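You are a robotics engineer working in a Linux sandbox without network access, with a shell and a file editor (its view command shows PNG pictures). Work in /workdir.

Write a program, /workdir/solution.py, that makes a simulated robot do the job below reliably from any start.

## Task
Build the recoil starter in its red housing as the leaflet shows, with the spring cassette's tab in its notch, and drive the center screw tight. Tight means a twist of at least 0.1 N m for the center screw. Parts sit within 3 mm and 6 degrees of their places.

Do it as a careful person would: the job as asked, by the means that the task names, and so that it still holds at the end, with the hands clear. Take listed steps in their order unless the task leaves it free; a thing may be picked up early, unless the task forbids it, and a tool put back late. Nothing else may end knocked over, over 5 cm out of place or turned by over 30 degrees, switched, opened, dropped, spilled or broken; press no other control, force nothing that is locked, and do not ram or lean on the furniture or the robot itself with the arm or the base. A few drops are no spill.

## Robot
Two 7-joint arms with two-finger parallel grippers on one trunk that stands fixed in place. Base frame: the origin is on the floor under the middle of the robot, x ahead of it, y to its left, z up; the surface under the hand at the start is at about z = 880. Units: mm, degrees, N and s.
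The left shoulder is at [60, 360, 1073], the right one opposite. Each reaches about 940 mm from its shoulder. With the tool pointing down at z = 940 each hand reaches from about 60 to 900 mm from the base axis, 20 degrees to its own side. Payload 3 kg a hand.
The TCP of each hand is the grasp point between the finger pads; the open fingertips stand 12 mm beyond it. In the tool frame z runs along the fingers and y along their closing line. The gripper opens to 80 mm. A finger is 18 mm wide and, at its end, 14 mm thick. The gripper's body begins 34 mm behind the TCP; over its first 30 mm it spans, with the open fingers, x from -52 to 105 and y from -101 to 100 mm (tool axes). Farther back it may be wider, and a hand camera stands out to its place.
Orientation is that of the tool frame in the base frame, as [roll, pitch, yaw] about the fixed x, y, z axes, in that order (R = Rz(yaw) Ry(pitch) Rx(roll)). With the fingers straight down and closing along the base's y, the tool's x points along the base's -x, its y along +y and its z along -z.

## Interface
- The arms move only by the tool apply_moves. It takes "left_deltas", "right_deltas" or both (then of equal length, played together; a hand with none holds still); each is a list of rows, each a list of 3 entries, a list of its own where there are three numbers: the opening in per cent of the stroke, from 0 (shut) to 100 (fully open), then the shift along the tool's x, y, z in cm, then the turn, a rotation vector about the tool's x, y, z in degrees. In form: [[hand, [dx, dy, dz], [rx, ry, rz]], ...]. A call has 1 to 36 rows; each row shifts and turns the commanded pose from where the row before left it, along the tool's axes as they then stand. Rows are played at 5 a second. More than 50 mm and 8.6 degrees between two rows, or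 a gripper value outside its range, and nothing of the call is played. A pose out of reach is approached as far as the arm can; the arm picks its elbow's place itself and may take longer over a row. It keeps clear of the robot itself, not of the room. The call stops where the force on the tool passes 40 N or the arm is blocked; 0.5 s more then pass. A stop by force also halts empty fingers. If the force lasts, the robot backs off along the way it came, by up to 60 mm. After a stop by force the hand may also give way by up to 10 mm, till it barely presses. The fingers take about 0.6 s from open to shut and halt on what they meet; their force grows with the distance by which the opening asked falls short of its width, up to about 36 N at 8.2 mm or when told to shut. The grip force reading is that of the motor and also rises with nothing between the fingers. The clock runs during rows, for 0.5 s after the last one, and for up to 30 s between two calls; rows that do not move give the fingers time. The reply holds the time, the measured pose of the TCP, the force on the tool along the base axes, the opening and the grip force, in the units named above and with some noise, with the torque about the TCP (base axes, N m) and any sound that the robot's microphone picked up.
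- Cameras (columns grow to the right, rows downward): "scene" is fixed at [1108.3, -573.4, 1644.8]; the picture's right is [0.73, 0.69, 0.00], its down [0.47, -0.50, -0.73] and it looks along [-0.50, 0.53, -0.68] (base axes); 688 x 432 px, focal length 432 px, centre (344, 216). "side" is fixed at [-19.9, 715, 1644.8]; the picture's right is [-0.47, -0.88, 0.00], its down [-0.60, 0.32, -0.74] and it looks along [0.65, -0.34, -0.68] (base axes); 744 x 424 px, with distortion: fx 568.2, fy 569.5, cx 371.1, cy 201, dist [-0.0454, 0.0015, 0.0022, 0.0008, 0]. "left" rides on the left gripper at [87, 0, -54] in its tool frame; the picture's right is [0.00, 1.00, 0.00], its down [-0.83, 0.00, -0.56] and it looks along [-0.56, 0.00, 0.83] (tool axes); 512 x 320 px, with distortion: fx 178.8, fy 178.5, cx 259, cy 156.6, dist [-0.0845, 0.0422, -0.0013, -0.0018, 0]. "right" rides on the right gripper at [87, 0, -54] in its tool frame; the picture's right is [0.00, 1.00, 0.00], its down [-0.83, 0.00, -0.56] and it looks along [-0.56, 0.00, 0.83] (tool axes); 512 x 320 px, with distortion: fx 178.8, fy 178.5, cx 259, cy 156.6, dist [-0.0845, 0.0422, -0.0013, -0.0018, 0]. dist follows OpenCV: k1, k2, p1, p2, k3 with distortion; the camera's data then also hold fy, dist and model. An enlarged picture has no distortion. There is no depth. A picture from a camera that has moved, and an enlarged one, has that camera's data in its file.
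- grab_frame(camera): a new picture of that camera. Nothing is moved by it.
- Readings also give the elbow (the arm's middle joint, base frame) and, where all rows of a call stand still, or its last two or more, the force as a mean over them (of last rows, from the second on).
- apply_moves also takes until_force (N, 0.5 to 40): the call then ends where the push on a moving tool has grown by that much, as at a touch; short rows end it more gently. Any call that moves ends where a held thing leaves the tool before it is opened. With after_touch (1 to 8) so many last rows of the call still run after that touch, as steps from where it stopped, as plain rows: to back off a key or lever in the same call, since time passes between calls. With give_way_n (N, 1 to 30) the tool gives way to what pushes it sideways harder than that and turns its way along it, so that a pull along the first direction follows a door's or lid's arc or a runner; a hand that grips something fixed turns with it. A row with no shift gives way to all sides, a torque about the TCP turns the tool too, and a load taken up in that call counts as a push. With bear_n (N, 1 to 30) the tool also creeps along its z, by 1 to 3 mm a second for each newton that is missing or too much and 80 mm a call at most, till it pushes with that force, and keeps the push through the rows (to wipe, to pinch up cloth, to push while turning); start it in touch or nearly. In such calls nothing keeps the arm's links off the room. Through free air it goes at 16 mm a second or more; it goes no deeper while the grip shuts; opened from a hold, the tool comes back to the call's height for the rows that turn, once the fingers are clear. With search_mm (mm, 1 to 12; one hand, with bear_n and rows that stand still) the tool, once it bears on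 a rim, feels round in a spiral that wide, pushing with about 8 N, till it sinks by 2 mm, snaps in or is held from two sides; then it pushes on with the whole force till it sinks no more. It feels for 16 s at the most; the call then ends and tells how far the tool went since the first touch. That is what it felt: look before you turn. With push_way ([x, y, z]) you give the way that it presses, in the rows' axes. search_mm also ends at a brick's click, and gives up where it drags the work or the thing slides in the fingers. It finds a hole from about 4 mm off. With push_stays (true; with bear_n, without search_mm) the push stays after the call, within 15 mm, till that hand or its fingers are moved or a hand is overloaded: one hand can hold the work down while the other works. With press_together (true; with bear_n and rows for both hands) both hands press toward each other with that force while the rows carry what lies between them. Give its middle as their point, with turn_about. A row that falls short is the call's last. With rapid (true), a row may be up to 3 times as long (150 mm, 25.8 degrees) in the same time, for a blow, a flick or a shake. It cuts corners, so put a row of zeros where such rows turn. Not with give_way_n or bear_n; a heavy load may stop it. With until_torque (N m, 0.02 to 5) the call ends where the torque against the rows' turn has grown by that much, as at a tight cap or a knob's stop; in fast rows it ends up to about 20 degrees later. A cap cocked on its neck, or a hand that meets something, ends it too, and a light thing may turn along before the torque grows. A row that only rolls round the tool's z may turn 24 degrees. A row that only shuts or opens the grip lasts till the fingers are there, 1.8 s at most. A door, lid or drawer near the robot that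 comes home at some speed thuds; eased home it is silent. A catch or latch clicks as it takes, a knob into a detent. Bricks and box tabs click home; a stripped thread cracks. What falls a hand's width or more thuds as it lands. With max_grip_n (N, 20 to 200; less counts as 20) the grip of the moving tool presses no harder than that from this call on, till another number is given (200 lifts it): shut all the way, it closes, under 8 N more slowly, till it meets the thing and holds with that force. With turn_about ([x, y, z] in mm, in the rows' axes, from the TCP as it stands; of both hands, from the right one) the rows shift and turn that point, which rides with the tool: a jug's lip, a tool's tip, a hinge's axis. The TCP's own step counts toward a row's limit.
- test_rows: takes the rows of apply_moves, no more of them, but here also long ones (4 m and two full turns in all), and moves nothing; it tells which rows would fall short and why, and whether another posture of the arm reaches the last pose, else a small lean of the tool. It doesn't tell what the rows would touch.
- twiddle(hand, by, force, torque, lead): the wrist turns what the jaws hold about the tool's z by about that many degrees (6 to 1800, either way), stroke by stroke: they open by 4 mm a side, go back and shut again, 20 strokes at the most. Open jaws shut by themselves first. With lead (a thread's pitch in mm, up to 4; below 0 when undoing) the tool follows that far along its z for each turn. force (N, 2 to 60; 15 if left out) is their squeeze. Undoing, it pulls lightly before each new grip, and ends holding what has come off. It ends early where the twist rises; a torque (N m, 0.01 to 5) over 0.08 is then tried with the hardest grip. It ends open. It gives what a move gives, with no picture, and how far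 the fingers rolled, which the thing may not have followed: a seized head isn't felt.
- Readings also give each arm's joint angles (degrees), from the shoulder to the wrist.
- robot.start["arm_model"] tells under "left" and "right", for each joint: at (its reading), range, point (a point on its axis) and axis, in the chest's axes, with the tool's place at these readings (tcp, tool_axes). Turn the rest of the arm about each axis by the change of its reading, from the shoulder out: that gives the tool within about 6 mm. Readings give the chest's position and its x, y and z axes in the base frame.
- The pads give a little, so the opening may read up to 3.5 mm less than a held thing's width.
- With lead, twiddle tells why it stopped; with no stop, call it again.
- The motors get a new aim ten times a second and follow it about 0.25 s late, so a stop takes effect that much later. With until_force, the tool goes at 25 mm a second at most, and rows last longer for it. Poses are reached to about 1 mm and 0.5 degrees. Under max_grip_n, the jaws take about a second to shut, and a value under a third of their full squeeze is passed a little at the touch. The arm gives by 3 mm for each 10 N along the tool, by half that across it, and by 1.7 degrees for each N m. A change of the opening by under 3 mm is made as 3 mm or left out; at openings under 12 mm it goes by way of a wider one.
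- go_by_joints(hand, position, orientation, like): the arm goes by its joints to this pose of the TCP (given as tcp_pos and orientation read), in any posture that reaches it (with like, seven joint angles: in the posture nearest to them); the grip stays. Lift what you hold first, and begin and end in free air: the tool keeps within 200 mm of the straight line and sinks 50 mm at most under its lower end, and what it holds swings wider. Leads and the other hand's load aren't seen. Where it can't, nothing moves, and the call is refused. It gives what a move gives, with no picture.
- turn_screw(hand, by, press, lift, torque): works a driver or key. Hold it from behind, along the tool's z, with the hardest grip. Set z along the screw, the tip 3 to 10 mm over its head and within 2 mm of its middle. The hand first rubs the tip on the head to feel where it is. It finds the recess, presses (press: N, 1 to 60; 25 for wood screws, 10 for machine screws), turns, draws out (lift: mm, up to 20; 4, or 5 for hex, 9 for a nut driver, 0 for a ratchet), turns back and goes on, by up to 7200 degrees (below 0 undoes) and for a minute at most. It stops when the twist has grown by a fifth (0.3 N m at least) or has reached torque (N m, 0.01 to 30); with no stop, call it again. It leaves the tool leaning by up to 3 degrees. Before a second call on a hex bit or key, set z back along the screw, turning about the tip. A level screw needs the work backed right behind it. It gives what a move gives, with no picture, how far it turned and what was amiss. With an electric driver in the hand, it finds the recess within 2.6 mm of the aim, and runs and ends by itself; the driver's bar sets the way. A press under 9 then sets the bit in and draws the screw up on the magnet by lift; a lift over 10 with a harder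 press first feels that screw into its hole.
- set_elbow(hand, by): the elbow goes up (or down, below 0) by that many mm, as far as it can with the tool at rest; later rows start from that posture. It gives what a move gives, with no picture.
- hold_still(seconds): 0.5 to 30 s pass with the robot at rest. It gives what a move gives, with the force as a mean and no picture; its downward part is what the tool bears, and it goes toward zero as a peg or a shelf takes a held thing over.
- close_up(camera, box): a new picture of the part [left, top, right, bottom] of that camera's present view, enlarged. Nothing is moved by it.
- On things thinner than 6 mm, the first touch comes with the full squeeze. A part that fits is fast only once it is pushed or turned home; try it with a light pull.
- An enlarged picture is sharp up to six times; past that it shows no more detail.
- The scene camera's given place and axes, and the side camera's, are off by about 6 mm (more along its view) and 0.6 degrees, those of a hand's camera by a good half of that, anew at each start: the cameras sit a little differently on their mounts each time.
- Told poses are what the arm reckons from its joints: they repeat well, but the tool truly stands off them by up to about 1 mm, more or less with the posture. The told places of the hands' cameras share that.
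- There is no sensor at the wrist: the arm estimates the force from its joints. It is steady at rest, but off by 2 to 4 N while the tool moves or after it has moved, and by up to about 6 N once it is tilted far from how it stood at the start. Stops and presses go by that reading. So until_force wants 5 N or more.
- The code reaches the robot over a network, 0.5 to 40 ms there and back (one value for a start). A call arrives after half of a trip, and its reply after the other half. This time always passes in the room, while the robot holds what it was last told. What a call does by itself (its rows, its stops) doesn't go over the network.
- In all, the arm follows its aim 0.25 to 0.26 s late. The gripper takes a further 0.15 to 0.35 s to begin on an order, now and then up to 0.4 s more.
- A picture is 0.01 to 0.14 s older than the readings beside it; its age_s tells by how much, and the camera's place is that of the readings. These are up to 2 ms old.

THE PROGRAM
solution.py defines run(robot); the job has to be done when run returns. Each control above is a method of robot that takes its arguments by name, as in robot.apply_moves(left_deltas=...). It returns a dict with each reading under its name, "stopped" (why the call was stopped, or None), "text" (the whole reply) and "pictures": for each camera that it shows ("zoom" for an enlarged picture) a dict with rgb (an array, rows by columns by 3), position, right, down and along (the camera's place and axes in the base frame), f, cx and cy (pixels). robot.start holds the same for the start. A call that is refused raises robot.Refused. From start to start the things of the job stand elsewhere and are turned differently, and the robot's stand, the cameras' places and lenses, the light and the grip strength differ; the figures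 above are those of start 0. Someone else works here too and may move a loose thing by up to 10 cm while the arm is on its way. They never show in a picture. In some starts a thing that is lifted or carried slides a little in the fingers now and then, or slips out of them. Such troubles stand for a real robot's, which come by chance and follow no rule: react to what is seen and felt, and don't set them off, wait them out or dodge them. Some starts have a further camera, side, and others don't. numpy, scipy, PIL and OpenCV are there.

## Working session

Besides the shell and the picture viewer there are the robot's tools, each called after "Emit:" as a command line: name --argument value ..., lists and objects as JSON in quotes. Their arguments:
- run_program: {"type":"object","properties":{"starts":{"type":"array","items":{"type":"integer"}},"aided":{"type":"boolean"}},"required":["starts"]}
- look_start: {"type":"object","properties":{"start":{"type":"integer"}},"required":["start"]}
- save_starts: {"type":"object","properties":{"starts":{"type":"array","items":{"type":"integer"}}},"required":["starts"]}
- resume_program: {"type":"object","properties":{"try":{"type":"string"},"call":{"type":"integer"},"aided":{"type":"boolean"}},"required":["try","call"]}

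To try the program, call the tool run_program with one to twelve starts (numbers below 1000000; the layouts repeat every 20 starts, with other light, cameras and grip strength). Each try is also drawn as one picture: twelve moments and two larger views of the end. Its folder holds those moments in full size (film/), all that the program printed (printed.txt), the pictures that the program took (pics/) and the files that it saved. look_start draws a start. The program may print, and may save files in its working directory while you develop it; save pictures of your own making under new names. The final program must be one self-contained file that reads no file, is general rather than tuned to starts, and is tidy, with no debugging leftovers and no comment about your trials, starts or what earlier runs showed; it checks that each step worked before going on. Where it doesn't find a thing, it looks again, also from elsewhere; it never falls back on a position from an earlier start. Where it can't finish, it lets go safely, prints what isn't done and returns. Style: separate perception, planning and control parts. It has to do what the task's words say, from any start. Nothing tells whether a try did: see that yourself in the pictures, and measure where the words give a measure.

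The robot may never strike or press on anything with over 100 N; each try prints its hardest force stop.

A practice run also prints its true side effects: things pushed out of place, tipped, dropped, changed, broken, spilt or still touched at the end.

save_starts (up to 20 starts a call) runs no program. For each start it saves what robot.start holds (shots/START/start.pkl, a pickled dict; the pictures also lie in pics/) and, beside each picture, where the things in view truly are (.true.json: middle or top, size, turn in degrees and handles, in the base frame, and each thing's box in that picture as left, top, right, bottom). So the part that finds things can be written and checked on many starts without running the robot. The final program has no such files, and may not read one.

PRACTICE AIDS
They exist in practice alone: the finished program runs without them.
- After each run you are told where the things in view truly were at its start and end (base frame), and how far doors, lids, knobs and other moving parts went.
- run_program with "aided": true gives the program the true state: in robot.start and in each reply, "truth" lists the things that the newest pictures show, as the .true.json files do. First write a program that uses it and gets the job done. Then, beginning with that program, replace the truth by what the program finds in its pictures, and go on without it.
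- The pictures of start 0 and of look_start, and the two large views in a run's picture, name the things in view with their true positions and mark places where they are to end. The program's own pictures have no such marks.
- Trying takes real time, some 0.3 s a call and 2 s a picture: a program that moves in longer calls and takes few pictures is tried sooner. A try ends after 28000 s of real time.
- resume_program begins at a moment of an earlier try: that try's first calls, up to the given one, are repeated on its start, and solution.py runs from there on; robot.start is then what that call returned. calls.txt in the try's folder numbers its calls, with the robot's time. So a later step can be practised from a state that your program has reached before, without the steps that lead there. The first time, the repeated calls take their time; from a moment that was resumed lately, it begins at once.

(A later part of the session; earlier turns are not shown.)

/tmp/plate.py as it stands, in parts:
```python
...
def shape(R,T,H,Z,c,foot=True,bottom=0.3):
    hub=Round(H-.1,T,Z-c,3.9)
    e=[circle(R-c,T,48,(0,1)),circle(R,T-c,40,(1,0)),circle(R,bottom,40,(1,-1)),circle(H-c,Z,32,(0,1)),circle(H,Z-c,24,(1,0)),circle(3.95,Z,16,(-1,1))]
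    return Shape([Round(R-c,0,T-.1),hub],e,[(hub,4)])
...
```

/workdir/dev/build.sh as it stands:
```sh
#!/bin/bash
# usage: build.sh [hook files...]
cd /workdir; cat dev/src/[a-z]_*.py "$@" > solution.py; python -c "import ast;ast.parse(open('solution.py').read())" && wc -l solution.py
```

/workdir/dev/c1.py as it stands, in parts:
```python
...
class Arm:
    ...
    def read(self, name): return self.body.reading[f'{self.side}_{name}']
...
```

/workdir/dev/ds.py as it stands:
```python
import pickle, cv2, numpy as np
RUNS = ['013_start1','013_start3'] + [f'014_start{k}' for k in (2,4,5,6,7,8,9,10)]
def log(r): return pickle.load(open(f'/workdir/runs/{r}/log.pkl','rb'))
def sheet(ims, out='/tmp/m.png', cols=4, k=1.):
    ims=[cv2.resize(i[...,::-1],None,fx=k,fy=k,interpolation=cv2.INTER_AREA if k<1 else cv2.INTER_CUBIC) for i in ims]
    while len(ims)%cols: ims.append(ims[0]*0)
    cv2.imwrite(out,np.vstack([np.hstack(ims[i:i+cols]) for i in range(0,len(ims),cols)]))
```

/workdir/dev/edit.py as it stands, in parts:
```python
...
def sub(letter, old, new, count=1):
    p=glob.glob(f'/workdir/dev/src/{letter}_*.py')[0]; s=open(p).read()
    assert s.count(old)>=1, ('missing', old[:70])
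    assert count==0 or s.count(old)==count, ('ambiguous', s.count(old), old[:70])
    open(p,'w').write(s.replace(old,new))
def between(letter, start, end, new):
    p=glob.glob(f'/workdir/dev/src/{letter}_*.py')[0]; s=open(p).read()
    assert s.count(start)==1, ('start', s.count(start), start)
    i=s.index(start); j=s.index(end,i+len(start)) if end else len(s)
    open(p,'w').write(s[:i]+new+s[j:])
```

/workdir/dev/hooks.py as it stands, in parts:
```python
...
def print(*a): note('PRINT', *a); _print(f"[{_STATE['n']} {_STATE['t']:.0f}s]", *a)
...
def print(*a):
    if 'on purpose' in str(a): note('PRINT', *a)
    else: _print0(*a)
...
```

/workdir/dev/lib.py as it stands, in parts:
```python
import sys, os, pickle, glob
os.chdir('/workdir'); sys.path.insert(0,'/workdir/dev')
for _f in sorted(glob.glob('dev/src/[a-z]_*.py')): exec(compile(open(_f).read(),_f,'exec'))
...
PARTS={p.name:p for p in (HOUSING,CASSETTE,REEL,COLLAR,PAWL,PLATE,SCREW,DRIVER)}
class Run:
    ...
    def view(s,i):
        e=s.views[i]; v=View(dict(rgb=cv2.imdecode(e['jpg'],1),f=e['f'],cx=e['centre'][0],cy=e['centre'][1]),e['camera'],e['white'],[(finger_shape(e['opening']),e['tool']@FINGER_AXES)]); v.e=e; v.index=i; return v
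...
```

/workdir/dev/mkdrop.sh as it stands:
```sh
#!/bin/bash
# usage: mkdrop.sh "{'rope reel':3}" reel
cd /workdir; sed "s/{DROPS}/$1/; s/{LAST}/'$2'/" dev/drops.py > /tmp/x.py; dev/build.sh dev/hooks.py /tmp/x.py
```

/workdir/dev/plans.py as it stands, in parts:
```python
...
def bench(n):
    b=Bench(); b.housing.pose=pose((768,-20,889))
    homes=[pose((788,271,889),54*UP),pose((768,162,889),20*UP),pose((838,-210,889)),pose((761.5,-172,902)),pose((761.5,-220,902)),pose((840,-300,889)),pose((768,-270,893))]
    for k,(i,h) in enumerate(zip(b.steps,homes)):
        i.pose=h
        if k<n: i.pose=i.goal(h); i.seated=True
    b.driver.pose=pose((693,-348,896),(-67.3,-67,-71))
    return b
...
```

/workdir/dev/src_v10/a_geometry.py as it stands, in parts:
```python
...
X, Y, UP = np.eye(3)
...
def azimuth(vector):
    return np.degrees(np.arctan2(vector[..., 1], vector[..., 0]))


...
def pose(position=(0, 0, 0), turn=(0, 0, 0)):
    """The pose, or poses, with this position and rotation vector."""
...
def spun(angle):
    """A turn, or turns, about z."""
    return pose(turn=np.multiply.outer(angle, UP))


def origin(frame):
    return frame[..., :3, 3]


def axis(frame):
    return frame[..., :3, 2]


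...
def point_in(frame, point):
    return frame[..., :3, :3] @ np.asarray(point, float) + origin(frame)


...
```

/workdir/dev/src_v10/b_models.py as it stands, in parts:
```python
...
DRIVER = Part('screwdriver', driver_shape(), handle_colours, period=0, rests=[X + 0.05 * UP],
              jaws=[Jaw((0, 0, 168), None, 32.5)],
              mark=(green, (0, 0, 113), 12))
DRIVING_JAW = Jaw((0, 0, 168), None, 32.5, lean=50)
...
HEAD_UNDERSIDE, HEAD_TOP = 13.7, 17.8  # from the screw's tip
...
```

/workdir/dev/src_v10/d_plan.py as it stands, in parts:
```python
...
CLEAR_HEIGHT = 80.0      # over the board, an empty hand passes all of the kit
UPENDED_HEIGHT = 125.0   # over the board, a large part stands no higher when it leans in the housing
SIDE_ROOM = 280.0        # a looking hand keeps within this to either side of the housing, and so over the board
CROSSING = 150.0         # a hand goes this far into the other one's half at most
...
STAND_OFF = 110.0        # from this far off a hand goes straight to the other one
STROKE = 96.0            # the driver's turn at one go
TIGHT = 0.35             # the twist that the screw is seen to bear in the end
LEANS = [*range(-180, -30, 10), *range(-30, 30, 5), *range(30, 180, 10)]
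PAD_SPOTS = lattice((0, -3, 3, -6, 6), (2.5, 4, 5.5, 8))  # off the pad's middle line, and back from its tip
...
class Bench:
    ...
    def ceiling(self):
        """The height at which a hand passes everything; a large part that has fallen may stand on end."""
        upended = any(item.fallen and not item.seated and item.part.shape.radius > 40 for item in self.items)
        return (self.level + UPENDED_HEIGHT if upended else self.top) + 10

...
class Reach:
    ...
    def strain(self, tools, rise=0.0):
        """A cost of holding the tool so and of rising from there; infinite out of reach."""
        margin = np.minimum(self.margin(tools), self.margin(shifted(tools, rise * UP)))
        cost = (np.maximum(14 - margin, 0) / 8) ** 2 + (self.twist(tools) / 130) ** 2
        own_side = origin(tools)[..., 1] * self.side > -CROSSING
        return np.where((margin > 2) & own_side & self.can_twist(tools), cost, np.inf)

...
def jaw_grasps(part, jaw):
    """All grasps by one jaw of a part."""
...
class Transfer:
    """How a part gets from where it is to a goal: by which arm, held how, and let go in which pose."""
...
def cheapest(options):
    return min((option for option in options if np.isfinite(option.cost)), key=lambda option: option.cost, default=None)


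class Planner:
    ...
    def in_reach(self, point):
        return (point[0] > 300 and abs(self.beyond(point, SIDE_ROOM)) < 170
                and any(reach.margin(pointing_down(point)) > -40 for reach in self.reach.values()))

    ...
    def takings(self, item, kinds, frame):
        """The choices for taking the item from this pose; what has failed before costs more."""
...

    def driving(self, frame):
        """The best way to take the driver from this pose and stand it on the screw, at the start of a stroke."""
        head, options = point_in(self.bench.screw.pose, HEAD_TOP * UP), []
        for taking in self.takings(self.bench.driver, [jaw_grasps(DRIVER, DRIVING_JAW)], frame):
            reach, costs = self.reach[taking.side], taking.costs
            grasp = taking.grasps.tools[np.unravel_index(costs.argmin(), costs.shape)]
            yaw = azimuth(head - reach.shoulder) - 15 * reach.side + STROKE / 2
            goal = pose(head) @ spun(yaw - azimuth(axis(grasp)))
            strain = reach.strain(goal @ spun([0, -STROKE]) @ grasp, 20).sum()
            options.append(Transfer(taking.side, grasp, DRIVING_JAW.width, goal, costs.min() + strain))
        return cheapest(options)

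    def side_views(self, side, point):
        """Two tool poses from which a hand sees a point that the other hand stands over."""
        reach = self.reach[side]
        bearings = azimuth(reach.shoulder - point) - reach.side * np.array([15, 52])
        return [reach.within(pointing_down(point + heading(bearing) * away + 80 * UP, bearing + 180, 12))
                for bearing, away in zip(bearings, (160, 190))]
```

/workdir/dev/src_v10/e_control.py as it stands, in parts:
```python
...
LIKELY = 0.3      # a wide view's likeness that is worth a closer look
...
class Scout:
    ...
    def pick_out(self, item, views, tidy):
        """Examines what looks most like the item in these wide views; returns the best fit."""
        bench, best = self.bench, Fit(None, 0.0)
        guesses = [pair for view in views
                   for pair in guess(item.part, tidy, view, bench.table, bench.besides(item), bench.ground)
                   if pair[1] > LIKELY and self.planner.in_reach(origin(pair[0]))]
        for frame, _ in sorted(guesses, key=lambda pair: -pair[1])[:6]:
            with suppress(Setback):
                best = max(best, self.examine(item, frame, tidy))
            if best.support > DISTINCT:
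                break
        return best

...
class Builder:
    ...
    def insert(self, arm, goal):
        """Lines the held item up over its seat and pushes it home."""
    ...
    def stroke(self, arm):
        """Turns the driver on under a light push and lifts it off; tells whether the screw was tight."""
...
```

```bash
cd /workdir; cat dev/src/c_vision.py
```

```text
# ---------------------------------------------------------------------------
# Perception: pictures in, poses out
# ---------------------------------------------------------------------------

def camera_pose(picture):
    """A picture's told camera pose: x to the right, y down, z along the view."""
    axes = np.column_stack([picture['right'], picture['down'], picture['along']])
    return pose(picture['position'], Rotation.from_matrix(axes).as_rotvec(degrees=True))


class View:
    """An undistorted picture, where it was taken from, and what stood in the way."""

    def __init__(self, picture, camera, white=None, blinds=()):
        self.rgb = picture['rgb'].astype(np.float32)
        self.focal, self.centre = picture['f'], np.array([picture['cx'], picture['cy']])
        self.size = np.array(self.rgb.shape[1::-1])
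        self.camera, self.white, self.blinds = camera, white, list(blinds)
        self.tone = cv2.GaussianBlur(np.log(self.rgb + 25), (0, 0), 0.8)
        self.maps = {}

    @property
    def eye(self):
        return origin(self.camera)

    def pixels(self, points):
        local = (points - self.eye) @ self.camera[:3, :3]
        return self.centre + self.focal * local[..., :2] / np.maximum(local[..., 2:], 1)

    def rays(self, pixels):
        flat = (np.asarray(pixels, float) - self.centre) / self.focal
        return np.concatenate([flat, 1 + 0 * flat[..., :1]], -1) @ self.camera[:3, :3].T

    def on_level(self, pixels, height):
        """The points at this height that the pixels show."""
        rays = self.rays(pixels)
        return self.eye + rays * ((height - self.eye[2]) / np.minimum(rays[..., 2], -0.05))[..., None]

    def scale(self, point):
        """Pixels per mm at a point."""
        return self.focal / max((point - self.eye) @ axis(self.camera), 20)

    def within(self, pixels, border=2):
        return np.all((pixels > border) & (pixels < self.size - border), -1)

    def lookup(self, image, pixels):
        cells = np.clip(pixels, 0, self.size - 1).astype(int)
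        return image[cells[..., 1], cells[..., 0]]

    def unblocked(self, points, others=()):
        """Which points neither the fingers nor these other things hide."""
        free = np.ones(len(points), bool)
        for shape, frame in [*self.blinds, *others]:
            back = inverse(frame)
            free &= ~shape.hides(placed(back, points), point_in(back, self.eye))
        return free

    def open_map(self):
        """The pixels that the fingers leave free."""
        if 'open' not in self.maps:
            image = np.ones(self.rgb.shape[:2], np.uint8)
            for shape, frame in self.blinds:
                for solid in shape.solids:
                    corners = [[*xy, z] for xy in solid.corners for z in (solid.low, solid.high)]
                    cv2.fillConvexPoly(image, cv2.convexHull(self.pixels(placed(frame, corners)).astype(np.int32)), 0)
            self.maps['open'] = cv2.erode(image, np.ones((5, 5), np.uint8)) > 0
        return self.maps['open']

    def edge_map(self, blur):
        """Per pixel, how sure an edge is there, as a vector at twice the angle of its normal."""
        blur = 2 ** round(np.log2(max(blur, 1)))
        if blur not in self.maps:
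            tone = cv2.GaussianBlur(self.tone, (0, 0), blur / 2) if blur > 1 else self.tone
            du, dv = (cv2.Sobel(tone, cv2.CV_32F, *order) * (blur + 1) / 8 for order in ((1, 0), (0, 1)))
            double = np.dstack([np.sum(du * du - dv * dv, 2), np.sum(2 * du * dv, 2)])
            strength = np.sqrt(length(double))[..., None]
            sure = unit(double) * strength / (strength + 0.09)
            self.maps[blur] = cv2.GaussianBlur(sure, (0, 0), blur / 3)
        return self.maps[blur]

    def colour_map(self, colour):
        """Per pixel, whether it may belong to a thing of this colour."""
        if colour not in self.maps:
            red, green, blue = np.moveaxis(np.log((cv2.GaussianBlur(self.rgb, (0, 0), 1) + 8) / self.white), 2, 0)
            self.maps[colour] = (colour(red - green, green - blue, green) * self.open_map()).astype(np.float32)
        return self.maps[colour]

    def patch_map(self, colour, radius):
        """Per pixel, by how much more of the colour lies within this many pixels than round about."""
        shrink = min(1.0, 6 / radius)
        image = cv2.resize(self.colour_map(colour), None, fx=shrink, fy=shrink, interpolation=cv2.INTER_AREA)
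        inner, outer = (cv2.GaussianBlur(image, (0, 0), radius * shrink * share) for share in (0.6, 1.6))
        return cv2.resize(inner - outer, self.size, interpolation=cv2.INTER_CUBIC)

    def nearest_edges(self, pixels, normals, reach):
        """Along each normal, the offset to the likeliest edge, and that edge's weight."""
        steps = np.arange(-reach - 1, reach + 1.01, 0.5)
        across = pixels[:, None] + steps[:, None] * normals[:, None] - 0.5
        along = normals[:, None, ::-1] * [1, -1]
        profile = np.mean([cv2.remap(self.tone, (across + k * along).astype(np.float32), None, cv2.INTER_LINEAR,
                                     borderMode=cv2.BORDER_REPLICATE) for k in (-1.5, 0, 1.5)], 0)
        slope = length(profile[:, 2:] - profile[:, :-2])
        before, here, after = slope[:, :-2], slope[:, 1:-1], slope[:, 2:]
        steps = steps[2:-2]
        merit = np.sqrt(here) * ((here >= after) & (here > before)) * np.exp(-(steps / reach) ** 2)
        best = merit.argmax(1)
        before, here, after = (values[np.arange(len(best)), best] for values in (before, here, after))
        offsets = steps[best] + np.clip((before - after) / np.minimum(before - 2 * here + after, -1e-9), -1, 1) / 4
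        return offsets, (merit.max(1) > 0.1) * np.minimum(1, here / 0.06)


def likeness(shape, frames, view, blur, colour=None, stride=1):
    """How well the shape, at each of many poses, lies on a view's edges and colours: 0 to 1."""
    eyes = np.einsum('nij,ni->nj', frames[:, :3, :3], view.eye - origin(frames))
    points, tangents, facing = shape.contours(eyes, stride)
    pixels = view.pixels(placed(frames, points))
    du, dv = np.moveaxis(unit(view.pixels(placed(frames, points + 0.1 * tangents)) - pixels), -1, 0)
    edge = view.lookup(view.edge_map(blur * view.scale(origin(frames).mean(0))), pixels)
    agreement = np.maximum(edge[..., 0] * (dv * dv - du * du) - edge[..., 1] * 2 * du * dv, -0.1)
    shown = view.within(pixels) & view.lookup(view.open_map(), pixels)
    score = np.sum(facing * np.where(shown, agreement, 0.15), 1) / np.maximum(facing.sum(1), 1)
    if colour:
        pixels = view.pixels(placed(frames, shape.core))
        shown = view.within(pixels) & view.lookup(view.open_map(), pixels)
        score *= 0.2 + 0.8 * np.where(shown, view.lookup(view.colour_map(colour), pixels), 0.6).mean(1)
    return score


def climb(shape, frames, views, spread, colour=None, rounds=6, crowd=400):
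    """Random search from these poses for the likest one.

    The spread gives the first steps: shifts along and turns about the base axes.
    Returns the pose and its likeness.
    """
    random = np.random.default_rng(1)
    spread = np.array(spread, float)
    for step in np.geomspace(1, min(0.15, 0.5 / spread[0]), rounds):
        parents = frames[random.integers(len(frames), size=crowd)]
        change = random.normal(size=(crowd, 6)) * spread * step
        middles = point_in(parents, shape.middle)
        frames = np.vstack([frames, pose(middles + change[:, :3], change[:, 3:]) @ shifted(parents, -middles)])
        blur = max(spread[0] * step * 0.8, 0.35)
        scores = np.mean([likeness(shape, frames, view, blur, colour, 2) for view in views], 0)
        frames = frames[np.argsort(-scores)[:crowd // 20]]
    return frames[0], scores.max()


@dataclass(order=True)
class Fit:
    """A fitted pose, and the share of the expected contours that were found on it."""
    pose: np.ndarray = field(compare=False)
    support: float


def visible_contours(shape, frame, view, others):
    eye = point_in(inverse(frame), view.eye)
    points, tangents, facing = (piece[0] for piece in shape.contours(eye[None]))
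    points, tangents = points[facing], tangents[facing] @ frame[:3, :3].T
    world = placed(frame, points)
    keep = view.within(view.pixels(world), 4) & ~shape.hides(points, eye) & view.unblocked(world, others)
    return points[keep], unit(view.pixels(world + 0.1 * tangents) - view.pixels(world))[keep, ::-1] * [1, -1]


def fit(sights, frame, slack, others, reaches, pivot):
    """Draws a pose onto the edges in some views.

    The sights are pairs of shape and view.  The slack is how far the pose may
    be from the given one, along and about the shape's own axes at the pivot.
    """
    anchor = inverse(frame @ pose(pivot))
    slack = np.maximum(slack, 1e-3)
    misses, weights = np.zeros(0), np.zeros(0)
    for reach in reaches:
        targets = []
        for shape, view in sights:
            points, normals = visible_contours(shape, frame, view, others)
            if len(points):
                pixels = view.pixels(placed(frame, points))
                span = max(2, round(reach * view.scale(point_in(frame, shape.middle))))
                offsets, weight = view.nearest_edges(pixels, normals, span)
                targets.append((view, points, normals, np.sum(pixels * normals, 1) + offsets, weight, span))
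        for _ in range(4 if targets else 0):
            slopes, misses, weights, robust = [], [], [], []
            for view, points, normals, target, weight, span in targets:
                world = placed(frame, points)
                pixels = view.pixels(world)
                pull = np.column_stack([normals * view.focal, -np.sum(normals * (pixels - view.centre), 1)])
                pull = pull @ view.camera[:3, :3].T @ frame[:3, :3] / ((world - view.eye) @ axis(view.camera))[:, None]
                slopes.append(np.hstack([pull, np.radians(np.cross(points - pivot, pull))]))
                misses.append(target - np.sum(pixels * normals, 1))
                weights.append(weight)
                robust.append(weight / (1 + (misses[-1] / max(0.6, span / 4)) ** 2))
            slopes, misses, weights, robust = map(np.concatenate, (slopes, misses, weights, robust))
            away = anchor @ frame @ pose(pivot)
            away = np.r_[origin(away), turn_of(away)]
            trust = robust / 2
            step = np.linalg.solve(slopes.T * trust @ slopes + np.diag(slack ** -2.0),
                                   slopes.T @ (trust * misses) - away / slack ** 2)
            frame = frame @ pose(step[:3] + pivot, step[3:]) @ pose(-np.asarray(pivot))
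    return Fit(frame, np.sum(weights * (np.abs(misses) < 1.2)) / max(len(misses), 25))


def calibrate(pictures, openings, told_mount):
    """A hand camera's true pose on the tool and its white, from pictures of the fingers."""
    sights = [(finger_shape(opening), View(picture, told_mount)) for picture, opening in zip(pictures, openings)]
    frames = pose(lattice(*[np.arange(-12, 13)] * 3)) @ FINGER_AXES
    frame = frames[np.argmax(sum(likeness(shape, frames, view, 1, stride=2) for shape, view in sights))]
    found = fit(sights, frame, [5, 5, 5, 0.35, 0.35, 0.35], [], (1, 0.6, 0.4, 0.3, 0.3),
                point_in(inverse(frame), origin(told_mount)))
    view, backs = sights[-1][1], lattice(np.array([-1, 1]) * (openings[-1] / 2 + 11.8), range(-3, 8), (8.7,))
    white = np.median(view.lookup(view.rgb, view.pixels(placed(found.pose, backs))), 0) + 8
    return FINGER_AXES @ inverse(found.pose) @ told_mount, white, found.support


def patches(part, view, level):
    """The pixels about which the part's colour gathers at the part's size, strongest first."""
    colour, _, radius = part.mark
    size = radius * view.scale(view.on_level(view.size / 2, level))
    mass = view.patch_map(colour, size)
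    rows, columns = np.nonzero((mass > 0.05) & (mass >= cv2.dilate(mass, np.ones((int(size * 0.8) * 2 + 1,) * 2))))
    order = np.argsort(-mass[rows, columns])
    return np.column_stack([columns, rows])[order] + 0.5


def postures(part, tidy):
    """The ways the part may lie: the shape that shows, poses with its mark at the origin, and how loose the tilt is.

    A tidy part is level on its first rest.  Else it is on any of them, or leans from there, or has tumbled any way.
    On its edge, it shows its colour only at the top of its rim.
    """
    random, centred, ways = np.random.default_rng(2), pose(-np.asarray(part.mark[1])), []
    for rest in part.rests:
        frame = pose(turn=swing(unit(rest), UP)) @ centred
        alike = part.period == 0 and abs(rest[2]) == 1
        ways.append((part.at_rest(frame), frame[None] if alike else spun(np.arange(0, 360, 5)) @ frame, 0))
        leans = pose(turn=random.normal(size=(300, 3)) * [18, 18, 0])
        ways.append((part.at_rest(frame), leans @ spun(random.uniform(0, 360, 300)) @ frame, 8))
    if part.rolls:
        yaws, spins = map(spun, random.uniform(0, 360, (2, 1500)))
        on_edge = pose(random.normal(size=(1500, 3)) * [8, 8, 3] - 0.8 * part.mark[2] * UP, 90 * X)
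        ways.append((part.shape, yaws @ on_edge @ spins @ centred, 0))
    tumbles = pose(turn=Rotation.from_quat(random.normal(size=(1500, 4))).as_rotvec(degrees=True))
    return ways[:1] if tidy else [*ways, (part.shape, tumbles @ centred, 12)]


def unlikeliness(part, frame, tilt):
    """A thing is taken to lean, and even more to be upside down, only on clear evidence."""
    upside_down = tilt_of(frame) > (100 if all(abs(rest[2]) == 1 for rest in part.rests) else 135)
    return (0.1 if part.shape.radius < 20 else 0.05) * (tilt > 0) + 0.25 * upside_down


def sunk(part, frame, others):
    """The share of the part that would be inside the other things in this pose."""
    return np.mean(gaps(placed(frame, part.at_rest(frame).core), others) < 0)


def oddness(part, frame, things):
    """Grows where the part in this pose would lie inside the things, or where they would not bear it."""
    if not things:
        return 0.0
    hull = placed(frame, part.shape.hull)
    bearing = hull[gaps(hull, things) < 5] - placed(frame, part.shape.core).mean(0)
    overhang = -np.max(bearing @ heading(np.arange(0, 360, 30)).T, 0, initial=-30).min()
    without_holes = [thing for thing in things if thing[0] in (BOARD, TABLE)]
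    overlap = -min(gaps(placed(frame, part.at_rest(frame).hull), things).min(), gaps(hull, without_holes).min())
    return np.clip((overlap - 2) / 30, 0, 0.25) + np.clip((overhang - 5) / 100, 0, 0.1)


def guess(part, tidy, view, table, others, ground):
    """Poses at which a wide view may show the part, each with its likeness, best first."""
    guesses = []
    stray = max(2.0, part.mark[2] / 5)
    twins = [point_in(frame, part.mark[1]) for shape, frame in others if shape is part.shape]
    for pixel in patches(part, view, table + 10)[:30 if tidy else 24]:
        on_twin = any(length(view.pixels(twin) - pixel) < 0.7 * part.mark[2] * view.scale(twin) for twin in twins)
        if on_twin or tidy and not view.unblocked(view.on_level(pixel[None], table + 10), others):
            continue
        ray = view.on_level(pixel, np.linspace(table + 80, table, 41))
        beneath = ray[np.argmin(np.r_[view.unblocked(ray, others + ground)[:-1], False]), 2]
        headroom = np.clip(table + 65 - beneath, 1, part.shape.radius)
        lifts = np.arange(-10 * bool(part.standing), headroom, 10) if others else [0]
        found = []
        for shape, frames, tilt in postures(part, tidy):
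            heights = beneath - placed(frames, part.shape.hull[::4])[..., 2].min(1)
            frames = np.vstack([shifted(frames, view.on_level(pixel, heights + lift)) for lift in lifts])
            frame, score = climb(shape, frames, [view], [stray, stray, 5, tilt, tilt, 10], part.colour)
            found.append((frame, score - unlikeliness(part, frame, tilt) - 0.15 * (sunk(part, frame, others) > 0.3)))
        guesses.append(max(found, key=lambda pair: pair[1]))
    return sorted(guesses, key=lambda pair: -pair[1])


def refine(shape, views, frame, others, slack):
    """Fits a shape that is near this pose; the slack is for shift, height, tilt and spin."""
    shift, height, tilt, spin = slack
    return fit([(shape, view) for view in views], frame, [shift, shift, height, tilt, tilt, spin], others,
               (1.5, 1.0, 0.6, 0.4), shape.middle)


def track(shape, views, frame, others, slack):
    """Follows a shape that is expected at this pose but may have moved by a few times the slack.

    A farther pose, and then a spun one, must each be clearly better to be believed.
    """
    shift, height, tilt, spin = slack
    far, _ = climb(shape, frame[None], views, np.array([shift, shift, height, tilt, tilt, spin]) * 1.5)
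    straight = moved_to(turned(frame, swing(axis(frame), axis(far)), origin(frame)), origin(far))
    best = refine(shape, views, frame, others, slack)
    for start in (straight, far) if spin else (straight,):
        found = refine(shape, views, start, others, slack)
        best = found if found.support > best.support + 0.04 else best
    return best


def align(views, shape, frame, others, slack=1.5):
    """Moves the cameras of views from one place, so that they show the shape at just this pose.

    Tells whether the shape showed.
    """
    found = track(shape, views, frame, others, (slack, slack, 0.3, 0.5))
    for view in views if found.support > 0.4 else ():
        view.camera = frame @ inverse(found.pose) @ view.camera
    return found.support > 0.4


def respun(part, views, found, others):
    """Checks a fit's spin, which only small features may show, against all others."""
    if not part.period:
        return found
    shape, pivot = part.at_rest(found.pose), np.asarray(part.mark[1], float)
    frames = found.pose @ pose(pivot) @ spun(np.arange(9, part.period - 8, 1.5)) @ pose(-pivot)
    start = frames[np.argmax(sum(likeness(shape, frames, view, 0.8) for view in views))]
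    start, _ = climb(shape, start[None], views, [1.5, 1.5, 1.5, 0, 0, 3], rounds=4, crowd=200)
    other = refine(shape, views, start, others, (2, 2, 0.5, 4))
    gain = np.mean([np.diff(likeness(shape, np.stack([found.pose, other.pose]), view, 0.8)) for view in views])
    return other if other.support + gain > found.support + 0.03 else found


def unspun(part, frame):
    """Of a round part's equivalent poses, the one with its x uppermost, or ahead when it is upright."""
    if part.period:
        return frame
    return frame @ spun(azimuth((UP if 20 < tilt_of(frame) < 160 else X) @ frame[:3, :3]))


def awry(part, frame):
    """By how many degrees the part is off all ways in which it rests on a level top."""
    angles = [angle_between(UP @ unspun(part, frame)[:3, :3], rest) for rest in part.rests]
    return min(angles + [abs(tilt_of(frame) - 90)] * part.rolls)


def triangulated(part, views, mark):
    """The point near the mark at which the part's colour gathers in all views."""
    colour, _, radius = part.mark
    points = mark + lattice(*[np.arange(-20, 21, 2.5)] * 3)
    masses = [view.lookup(view.patch_map(colour, radius * view.scale(mark)), view.pixels(points)) for view in views]
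    return points[np.argmax(np.sum(masses, 0))]


def likeliest(part, tidy, views, frame, others, ground):
    """The best fit of a part, in any posture, near this pose; and its merit."""
    mark = point_in(frame, part.mark[1])
    marks = [*(mark + unit(mark - views[0].eye) * np.linspace(-20, 20, 7)[:, None]), triangulated(part, views, mark)]
    stray = max(2.5, part.mark[2] / 8)
    results = []
    for shape, frames, tilt in postures(part, tidy) + [(part.shape, shifted(frame, -mark)[None], 12)] * (not tidy):
        frames = np.vstack([shifted(frames, point) for point in marks])
        start, score = climb(shape, frames, views, [stray, stray, stray, tilt, tilt, 10], part.colour, 7, 600)
        spin = 5 * (part.period > 0 or tilt_of(start) > 10)
        found = refine(part.at_rest(start), views, start, others, (3, 3, tilt + 0.2, spin))
        drawback = unlikeliness(part, start, tilt) + 2 * oddness(part, found.pose, others + ground)
        results.append((found, found.support + score - drawback))
    return max(results, key=lambda result: result[1])


def identify(part, tidy, views, frame, others, ground):
    """The pose of a part that lies about there, from enlarged views.

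    Half of its support is the likeness, and a part in an odd pose gets less.  The
    arm's own error differs a little from view to view, so each view is judged by itself.
    """
    results = [likeliest(part, tidy, views, frame, others, ground)]
    while len(results) < 3 and results[-1][0].support < 0.7:
        results.append(likeliest(part, tidy, views, results[-1][0].pose, others, ground))
    frame = respun(part, views, max(results, key=lambda result: result[1])[0], others).pose
    shape, marks = part.at_rest(frame), []
    for view in views:
        found = track(shape, [view], frame, others, (1, 1, 0.5, 0.5))
        marks += [found.support, *likeness(shape, found.pose[None], view, 0.35, part.colour)]
    drawback = min(awry(part, frame), 20) / 250 + oddness(part, frame, others + ground)
    drawback += 0.2 * (sunk(part, frame, others) > 0.6)
    return Fit(unspun(part, frame), np.mean(marks) - drawback)


def slid_housing(view, frame):
    """About where a wide view shows the housing that may have slid from this pose."""
    return climb(RIM, pose(lattice(*[np.arange(-120, 121, 6)] * 2, (0,))) @ frame, [view], (5, 5, 0, 0, 0, 6), red)[0]


def oriented_housing(views, frame):
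    """Of the housing's three like-looking poses, the one with its black pull handle in place."""
    frames = frame @ spun([0, 120, 240])
    dark = sum(view.lookup(view.colour_map(black), view.pixels(placed(frames, PULL_HANDLE))).mean(1) for view in views)
    return frames[np.argmax(dark)]
```

```bash
cd /workdir; cat > /tmp/t.py <<'E'
__name__='x'
exec(open('dev/lib.py').read())
R=Run('058_start134')
ims=[np.clip(R.view(i).rgb*1.2,0,255).astype(np.uint8) for i in (529,530,531,534)]
sheet(ims,cols=2)
E
OMP_NUM_THREADS=1 python /tmp/t.py
```

```text
(no output)
```

View /tmp/m.png

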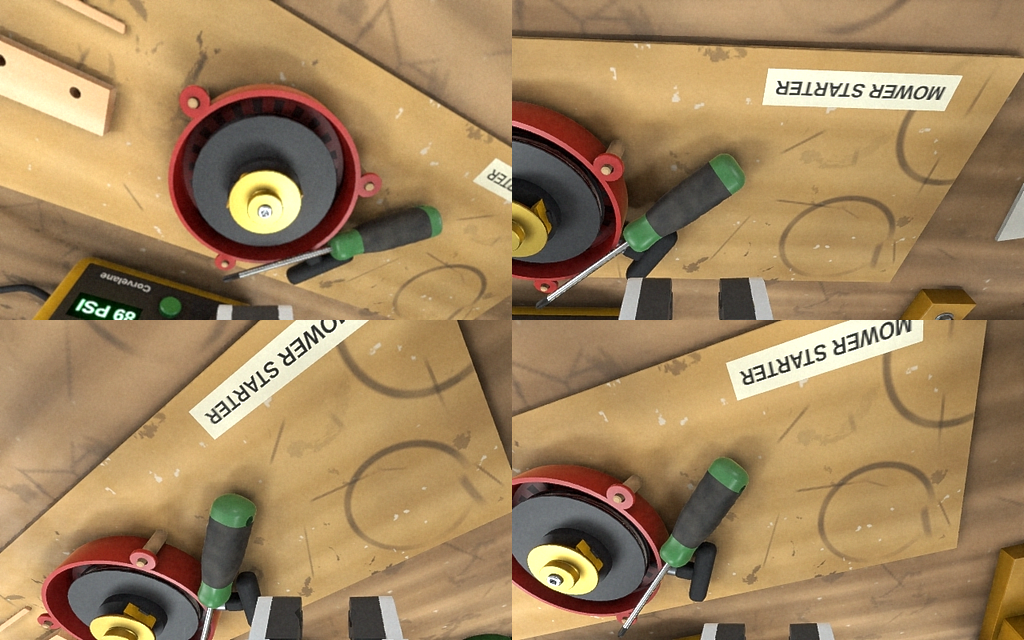

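```bash
cd /workdir; cat dev/drops.py | cut -c1-170; cat > /tmp/ed.py <<'E'
import sys; sys.path.insert(0,'/workdir/dev'); from edit import *
sub('e',"if pair[1] > LIKELY and self.planner.in_reach(origin(pair[0]))]","if pair[1] > LIKELY and self.planner.in_reach(point_in(pair[0], item.part.shape.middle))]")
sub('d',"UPENDED_HEIGHT = 125.0   # over the board, a large part stands no higher when it leans in the housing\n","")
between('d','''        """The height at which a hand passes everything; a large part''','''    @property
    def ground''','''        """The height at which a hand passes everything; a part that has fallen may stand on end in the housing."""
        fallen = [item.part.shape for item in self.items if item.fallen and not item.seated]
        return max([self.top, *(self.level + 10 + 2 * shape.radius for shape in fallen)]) + 10

''')
E
python /tmp/ed.py; grep -n "def ceiling" -A8 dev/src/d_plan.py; cat dev/edit.py; python - <<'E'
__name__='x'
exec(open('/workdir/dev/lib.py').read())
for n,p in PARTS.items(): print(n,p.shape.radius,p.shape.middle)
E
```

```text
DROP = {DROPS}
LAST = {LAST}
_HOME = {}
_RNG = []
def _drop(b, arm, goal):
    item, rng = arm.hold.item, _RNG[0]
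    DROP[item.part.name] -= 1
    src = _HOME.setdefault(id(item), arm.hold.source)
    share = rng.uniform(0.2, 1.0)
    if item.part in (PAWL, SCREW) and 0.55 < share < 0.85: share -= 0.35
    shape = item.part.shape
    end = goal @ inverse(arm.hold.frame)
    route = b.crew.reach(arm).route(arm.aim, end, b.bench.top + 10, placed(arm.hold.frame, shape.hull))
    tool = route[int(share * (len(route) - 2))]
    want = point_in(src, shape.middle) * (1 - share) + point_in(goal, shape.middle) * share + rng.normal(size=3) * 6
    tool = shifted(tool, (want - point_in(tool @ arm.hold.frame, shape.middle)) * [1, 1, 0])
    tool = shifted(tool, (b.bench.top + 12 - lowest(shape, tool @ arm.hold.frame)) * UP)
    tool = shifted(tool, max(0, b.bench.top + 12 - placed(tool, PALM_POINTS)[:, 2].min()) * UP)
    b.crew.travel(arm, b.crew.reach(arm).within(tool))
    arm.release(arm.opening + 6)
    arm.shift(30 * UP)
    arm.gap = 0
    item.pose, item.fallen, item.whereabouts = None, True, origin(arm.pose)
    r = b.crew.body.call('close_up', camera='scene', box=[0, 0, 688, 432])
    note('DROPPED', item.part.name, [(t['centre'], t['yaw'], t['tilt']) for t in _STATE['truth'] if item.part.name.split()[-1] in t['name']])
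    raise Setback('(dropped on purpose)')
def _patch(name):
    old = getattr(Builder, name)
    def new(b, arm, goal):
        if DROP.get(arm.hold.item.part.name): _drop(b, arm, goal)
        return old(b, arm, goal)
    setattr(Builder, name, new)
_patch('insert'); _patch('stand_on_screw')
def _run(robot):
    b = Builder(robot)
    _RNG.append(np.random.default_rng(int(robot.start['pictures']['scene']['rgb'].sum()) % 100000))
    try:
        for name, step in b.steps():
            b.persist(step)
            note('DONE', name)
            if LAST in name: break
        print('built')
    except Unfinished as e:
        print('STOPPED', e)
    finally:
        b.withdraw()
108:    def ceiling(self):
109-        """The height at which a hand passes everything; a part that has fallen may stand on end in the housing."""
110-        fallen = [item.part.shape for item in self.items if item.fallen and not item.seated]
111-        return max([self.top, *(self.level + 10 + 2 * shape.radius for shape in fallen)]) + 10
112-
113-    @property
114-    def ground(self):
115-        """The shapes and poses of the board and the table, once the housing has shown where they are."""
116-        return [] if self.housing.pose is None else self.fixtures(BOARD, RACKS, TABLE)
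import glob
def sub(letter, old, new, count=1):
    p=glob.glob(f'/workdir/dev/src/{letter}_*.py')[0]; s=open(p).read()
    assert s.count(old)>=1, ('missing', old[:70])
    assert count==0 or s.count(old)==count, ('ambiguous', s.count(old), old[:70])
    open(p,'w').write(s.replace(old,new))
def between(letter, start, end, new):
    p=glob.glob(f'/workdir/dev/src/{letter}_*.py')[0]; s=open(p).read()
    assert s.count(start)==1, ('start', s.count(start), start)
    i=s.index(start); j=s.index(end,i+len(start)) if end else len(s)
    open(p,'w').write(s[:i]+new+s[j:])
housing 106.20104645339022 [ 6.81 17.65 23.52]
spring cassette 33.09244639609088 [-4.88 -0.04  4.7 ]
rope reel 59.486791610854965 [ 0.02 -0.03 13.32]
friction collar 12.496635161889435 [-0.    0.02  4.65]
pawl 16.856752277482506 [10.43 -0.01  1.15]
friction plate 27.680179031879778 [ 0.31 -0.03  5.2 ]
center screw 10.193530967654256 [ 0.01 -0.    8.65]
screwdriver 102.32119268408026 [  0.02  -0.   103.14]
```

```bash
cd /workdir; cat > /tmp/ed.py <<'E'
import sys; sys.path.insert(0,'/workdir/dev'); from edit import *
between('d','''    def driving(self, frame):''','''    def side_views''','''    def driving(self, frame):
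        """The best way to take the driver from this pose and stand it on the screw, at the start of a stroke."""
        head, reach = point_in(self.bench.screw.pose, HEAD_TOP * UP), self.reach[DRIVING_HAND]
        for taking in self.takings(self.bench.driver, [jaw_grasps(DRIVER, DRIVING_JAW)], frame):
            if taking.side == DRIVING_HAND:
                grasp = taking.grasps.tools[np.unravel_index(taking.costs.argmin(), taking.costs.shape)]
                goal = pose(head) @ spun(azimuth(head - reach.shoulder) + 15 + STROKE / 2 - azimuth(axis(grasp)))
                cost = taking.costs.min() + reach.strain(goal @ spun([0, -STROKE]) @ grasp, 20).sum()
                return cheapest([Transfer(taking.side, grasp, DRIVING_JAW.width, goal, cost)])
        return None

''')
sub('d','''STROKE = 96.0            # the driver's turn at one go
''','''STROKE = 96.0            # the driver's turn at one go
DRIVING_HAND = 'right'   # a clockwise stroke begins on this hand's own side, which leaves the other room to look
''')
E
python /tmp/ed.py; awk 'length>120' dev/src/*; dev/mkdrop.sh "{'screwdriver':2}" back
```

```text
2571 solution.py
```

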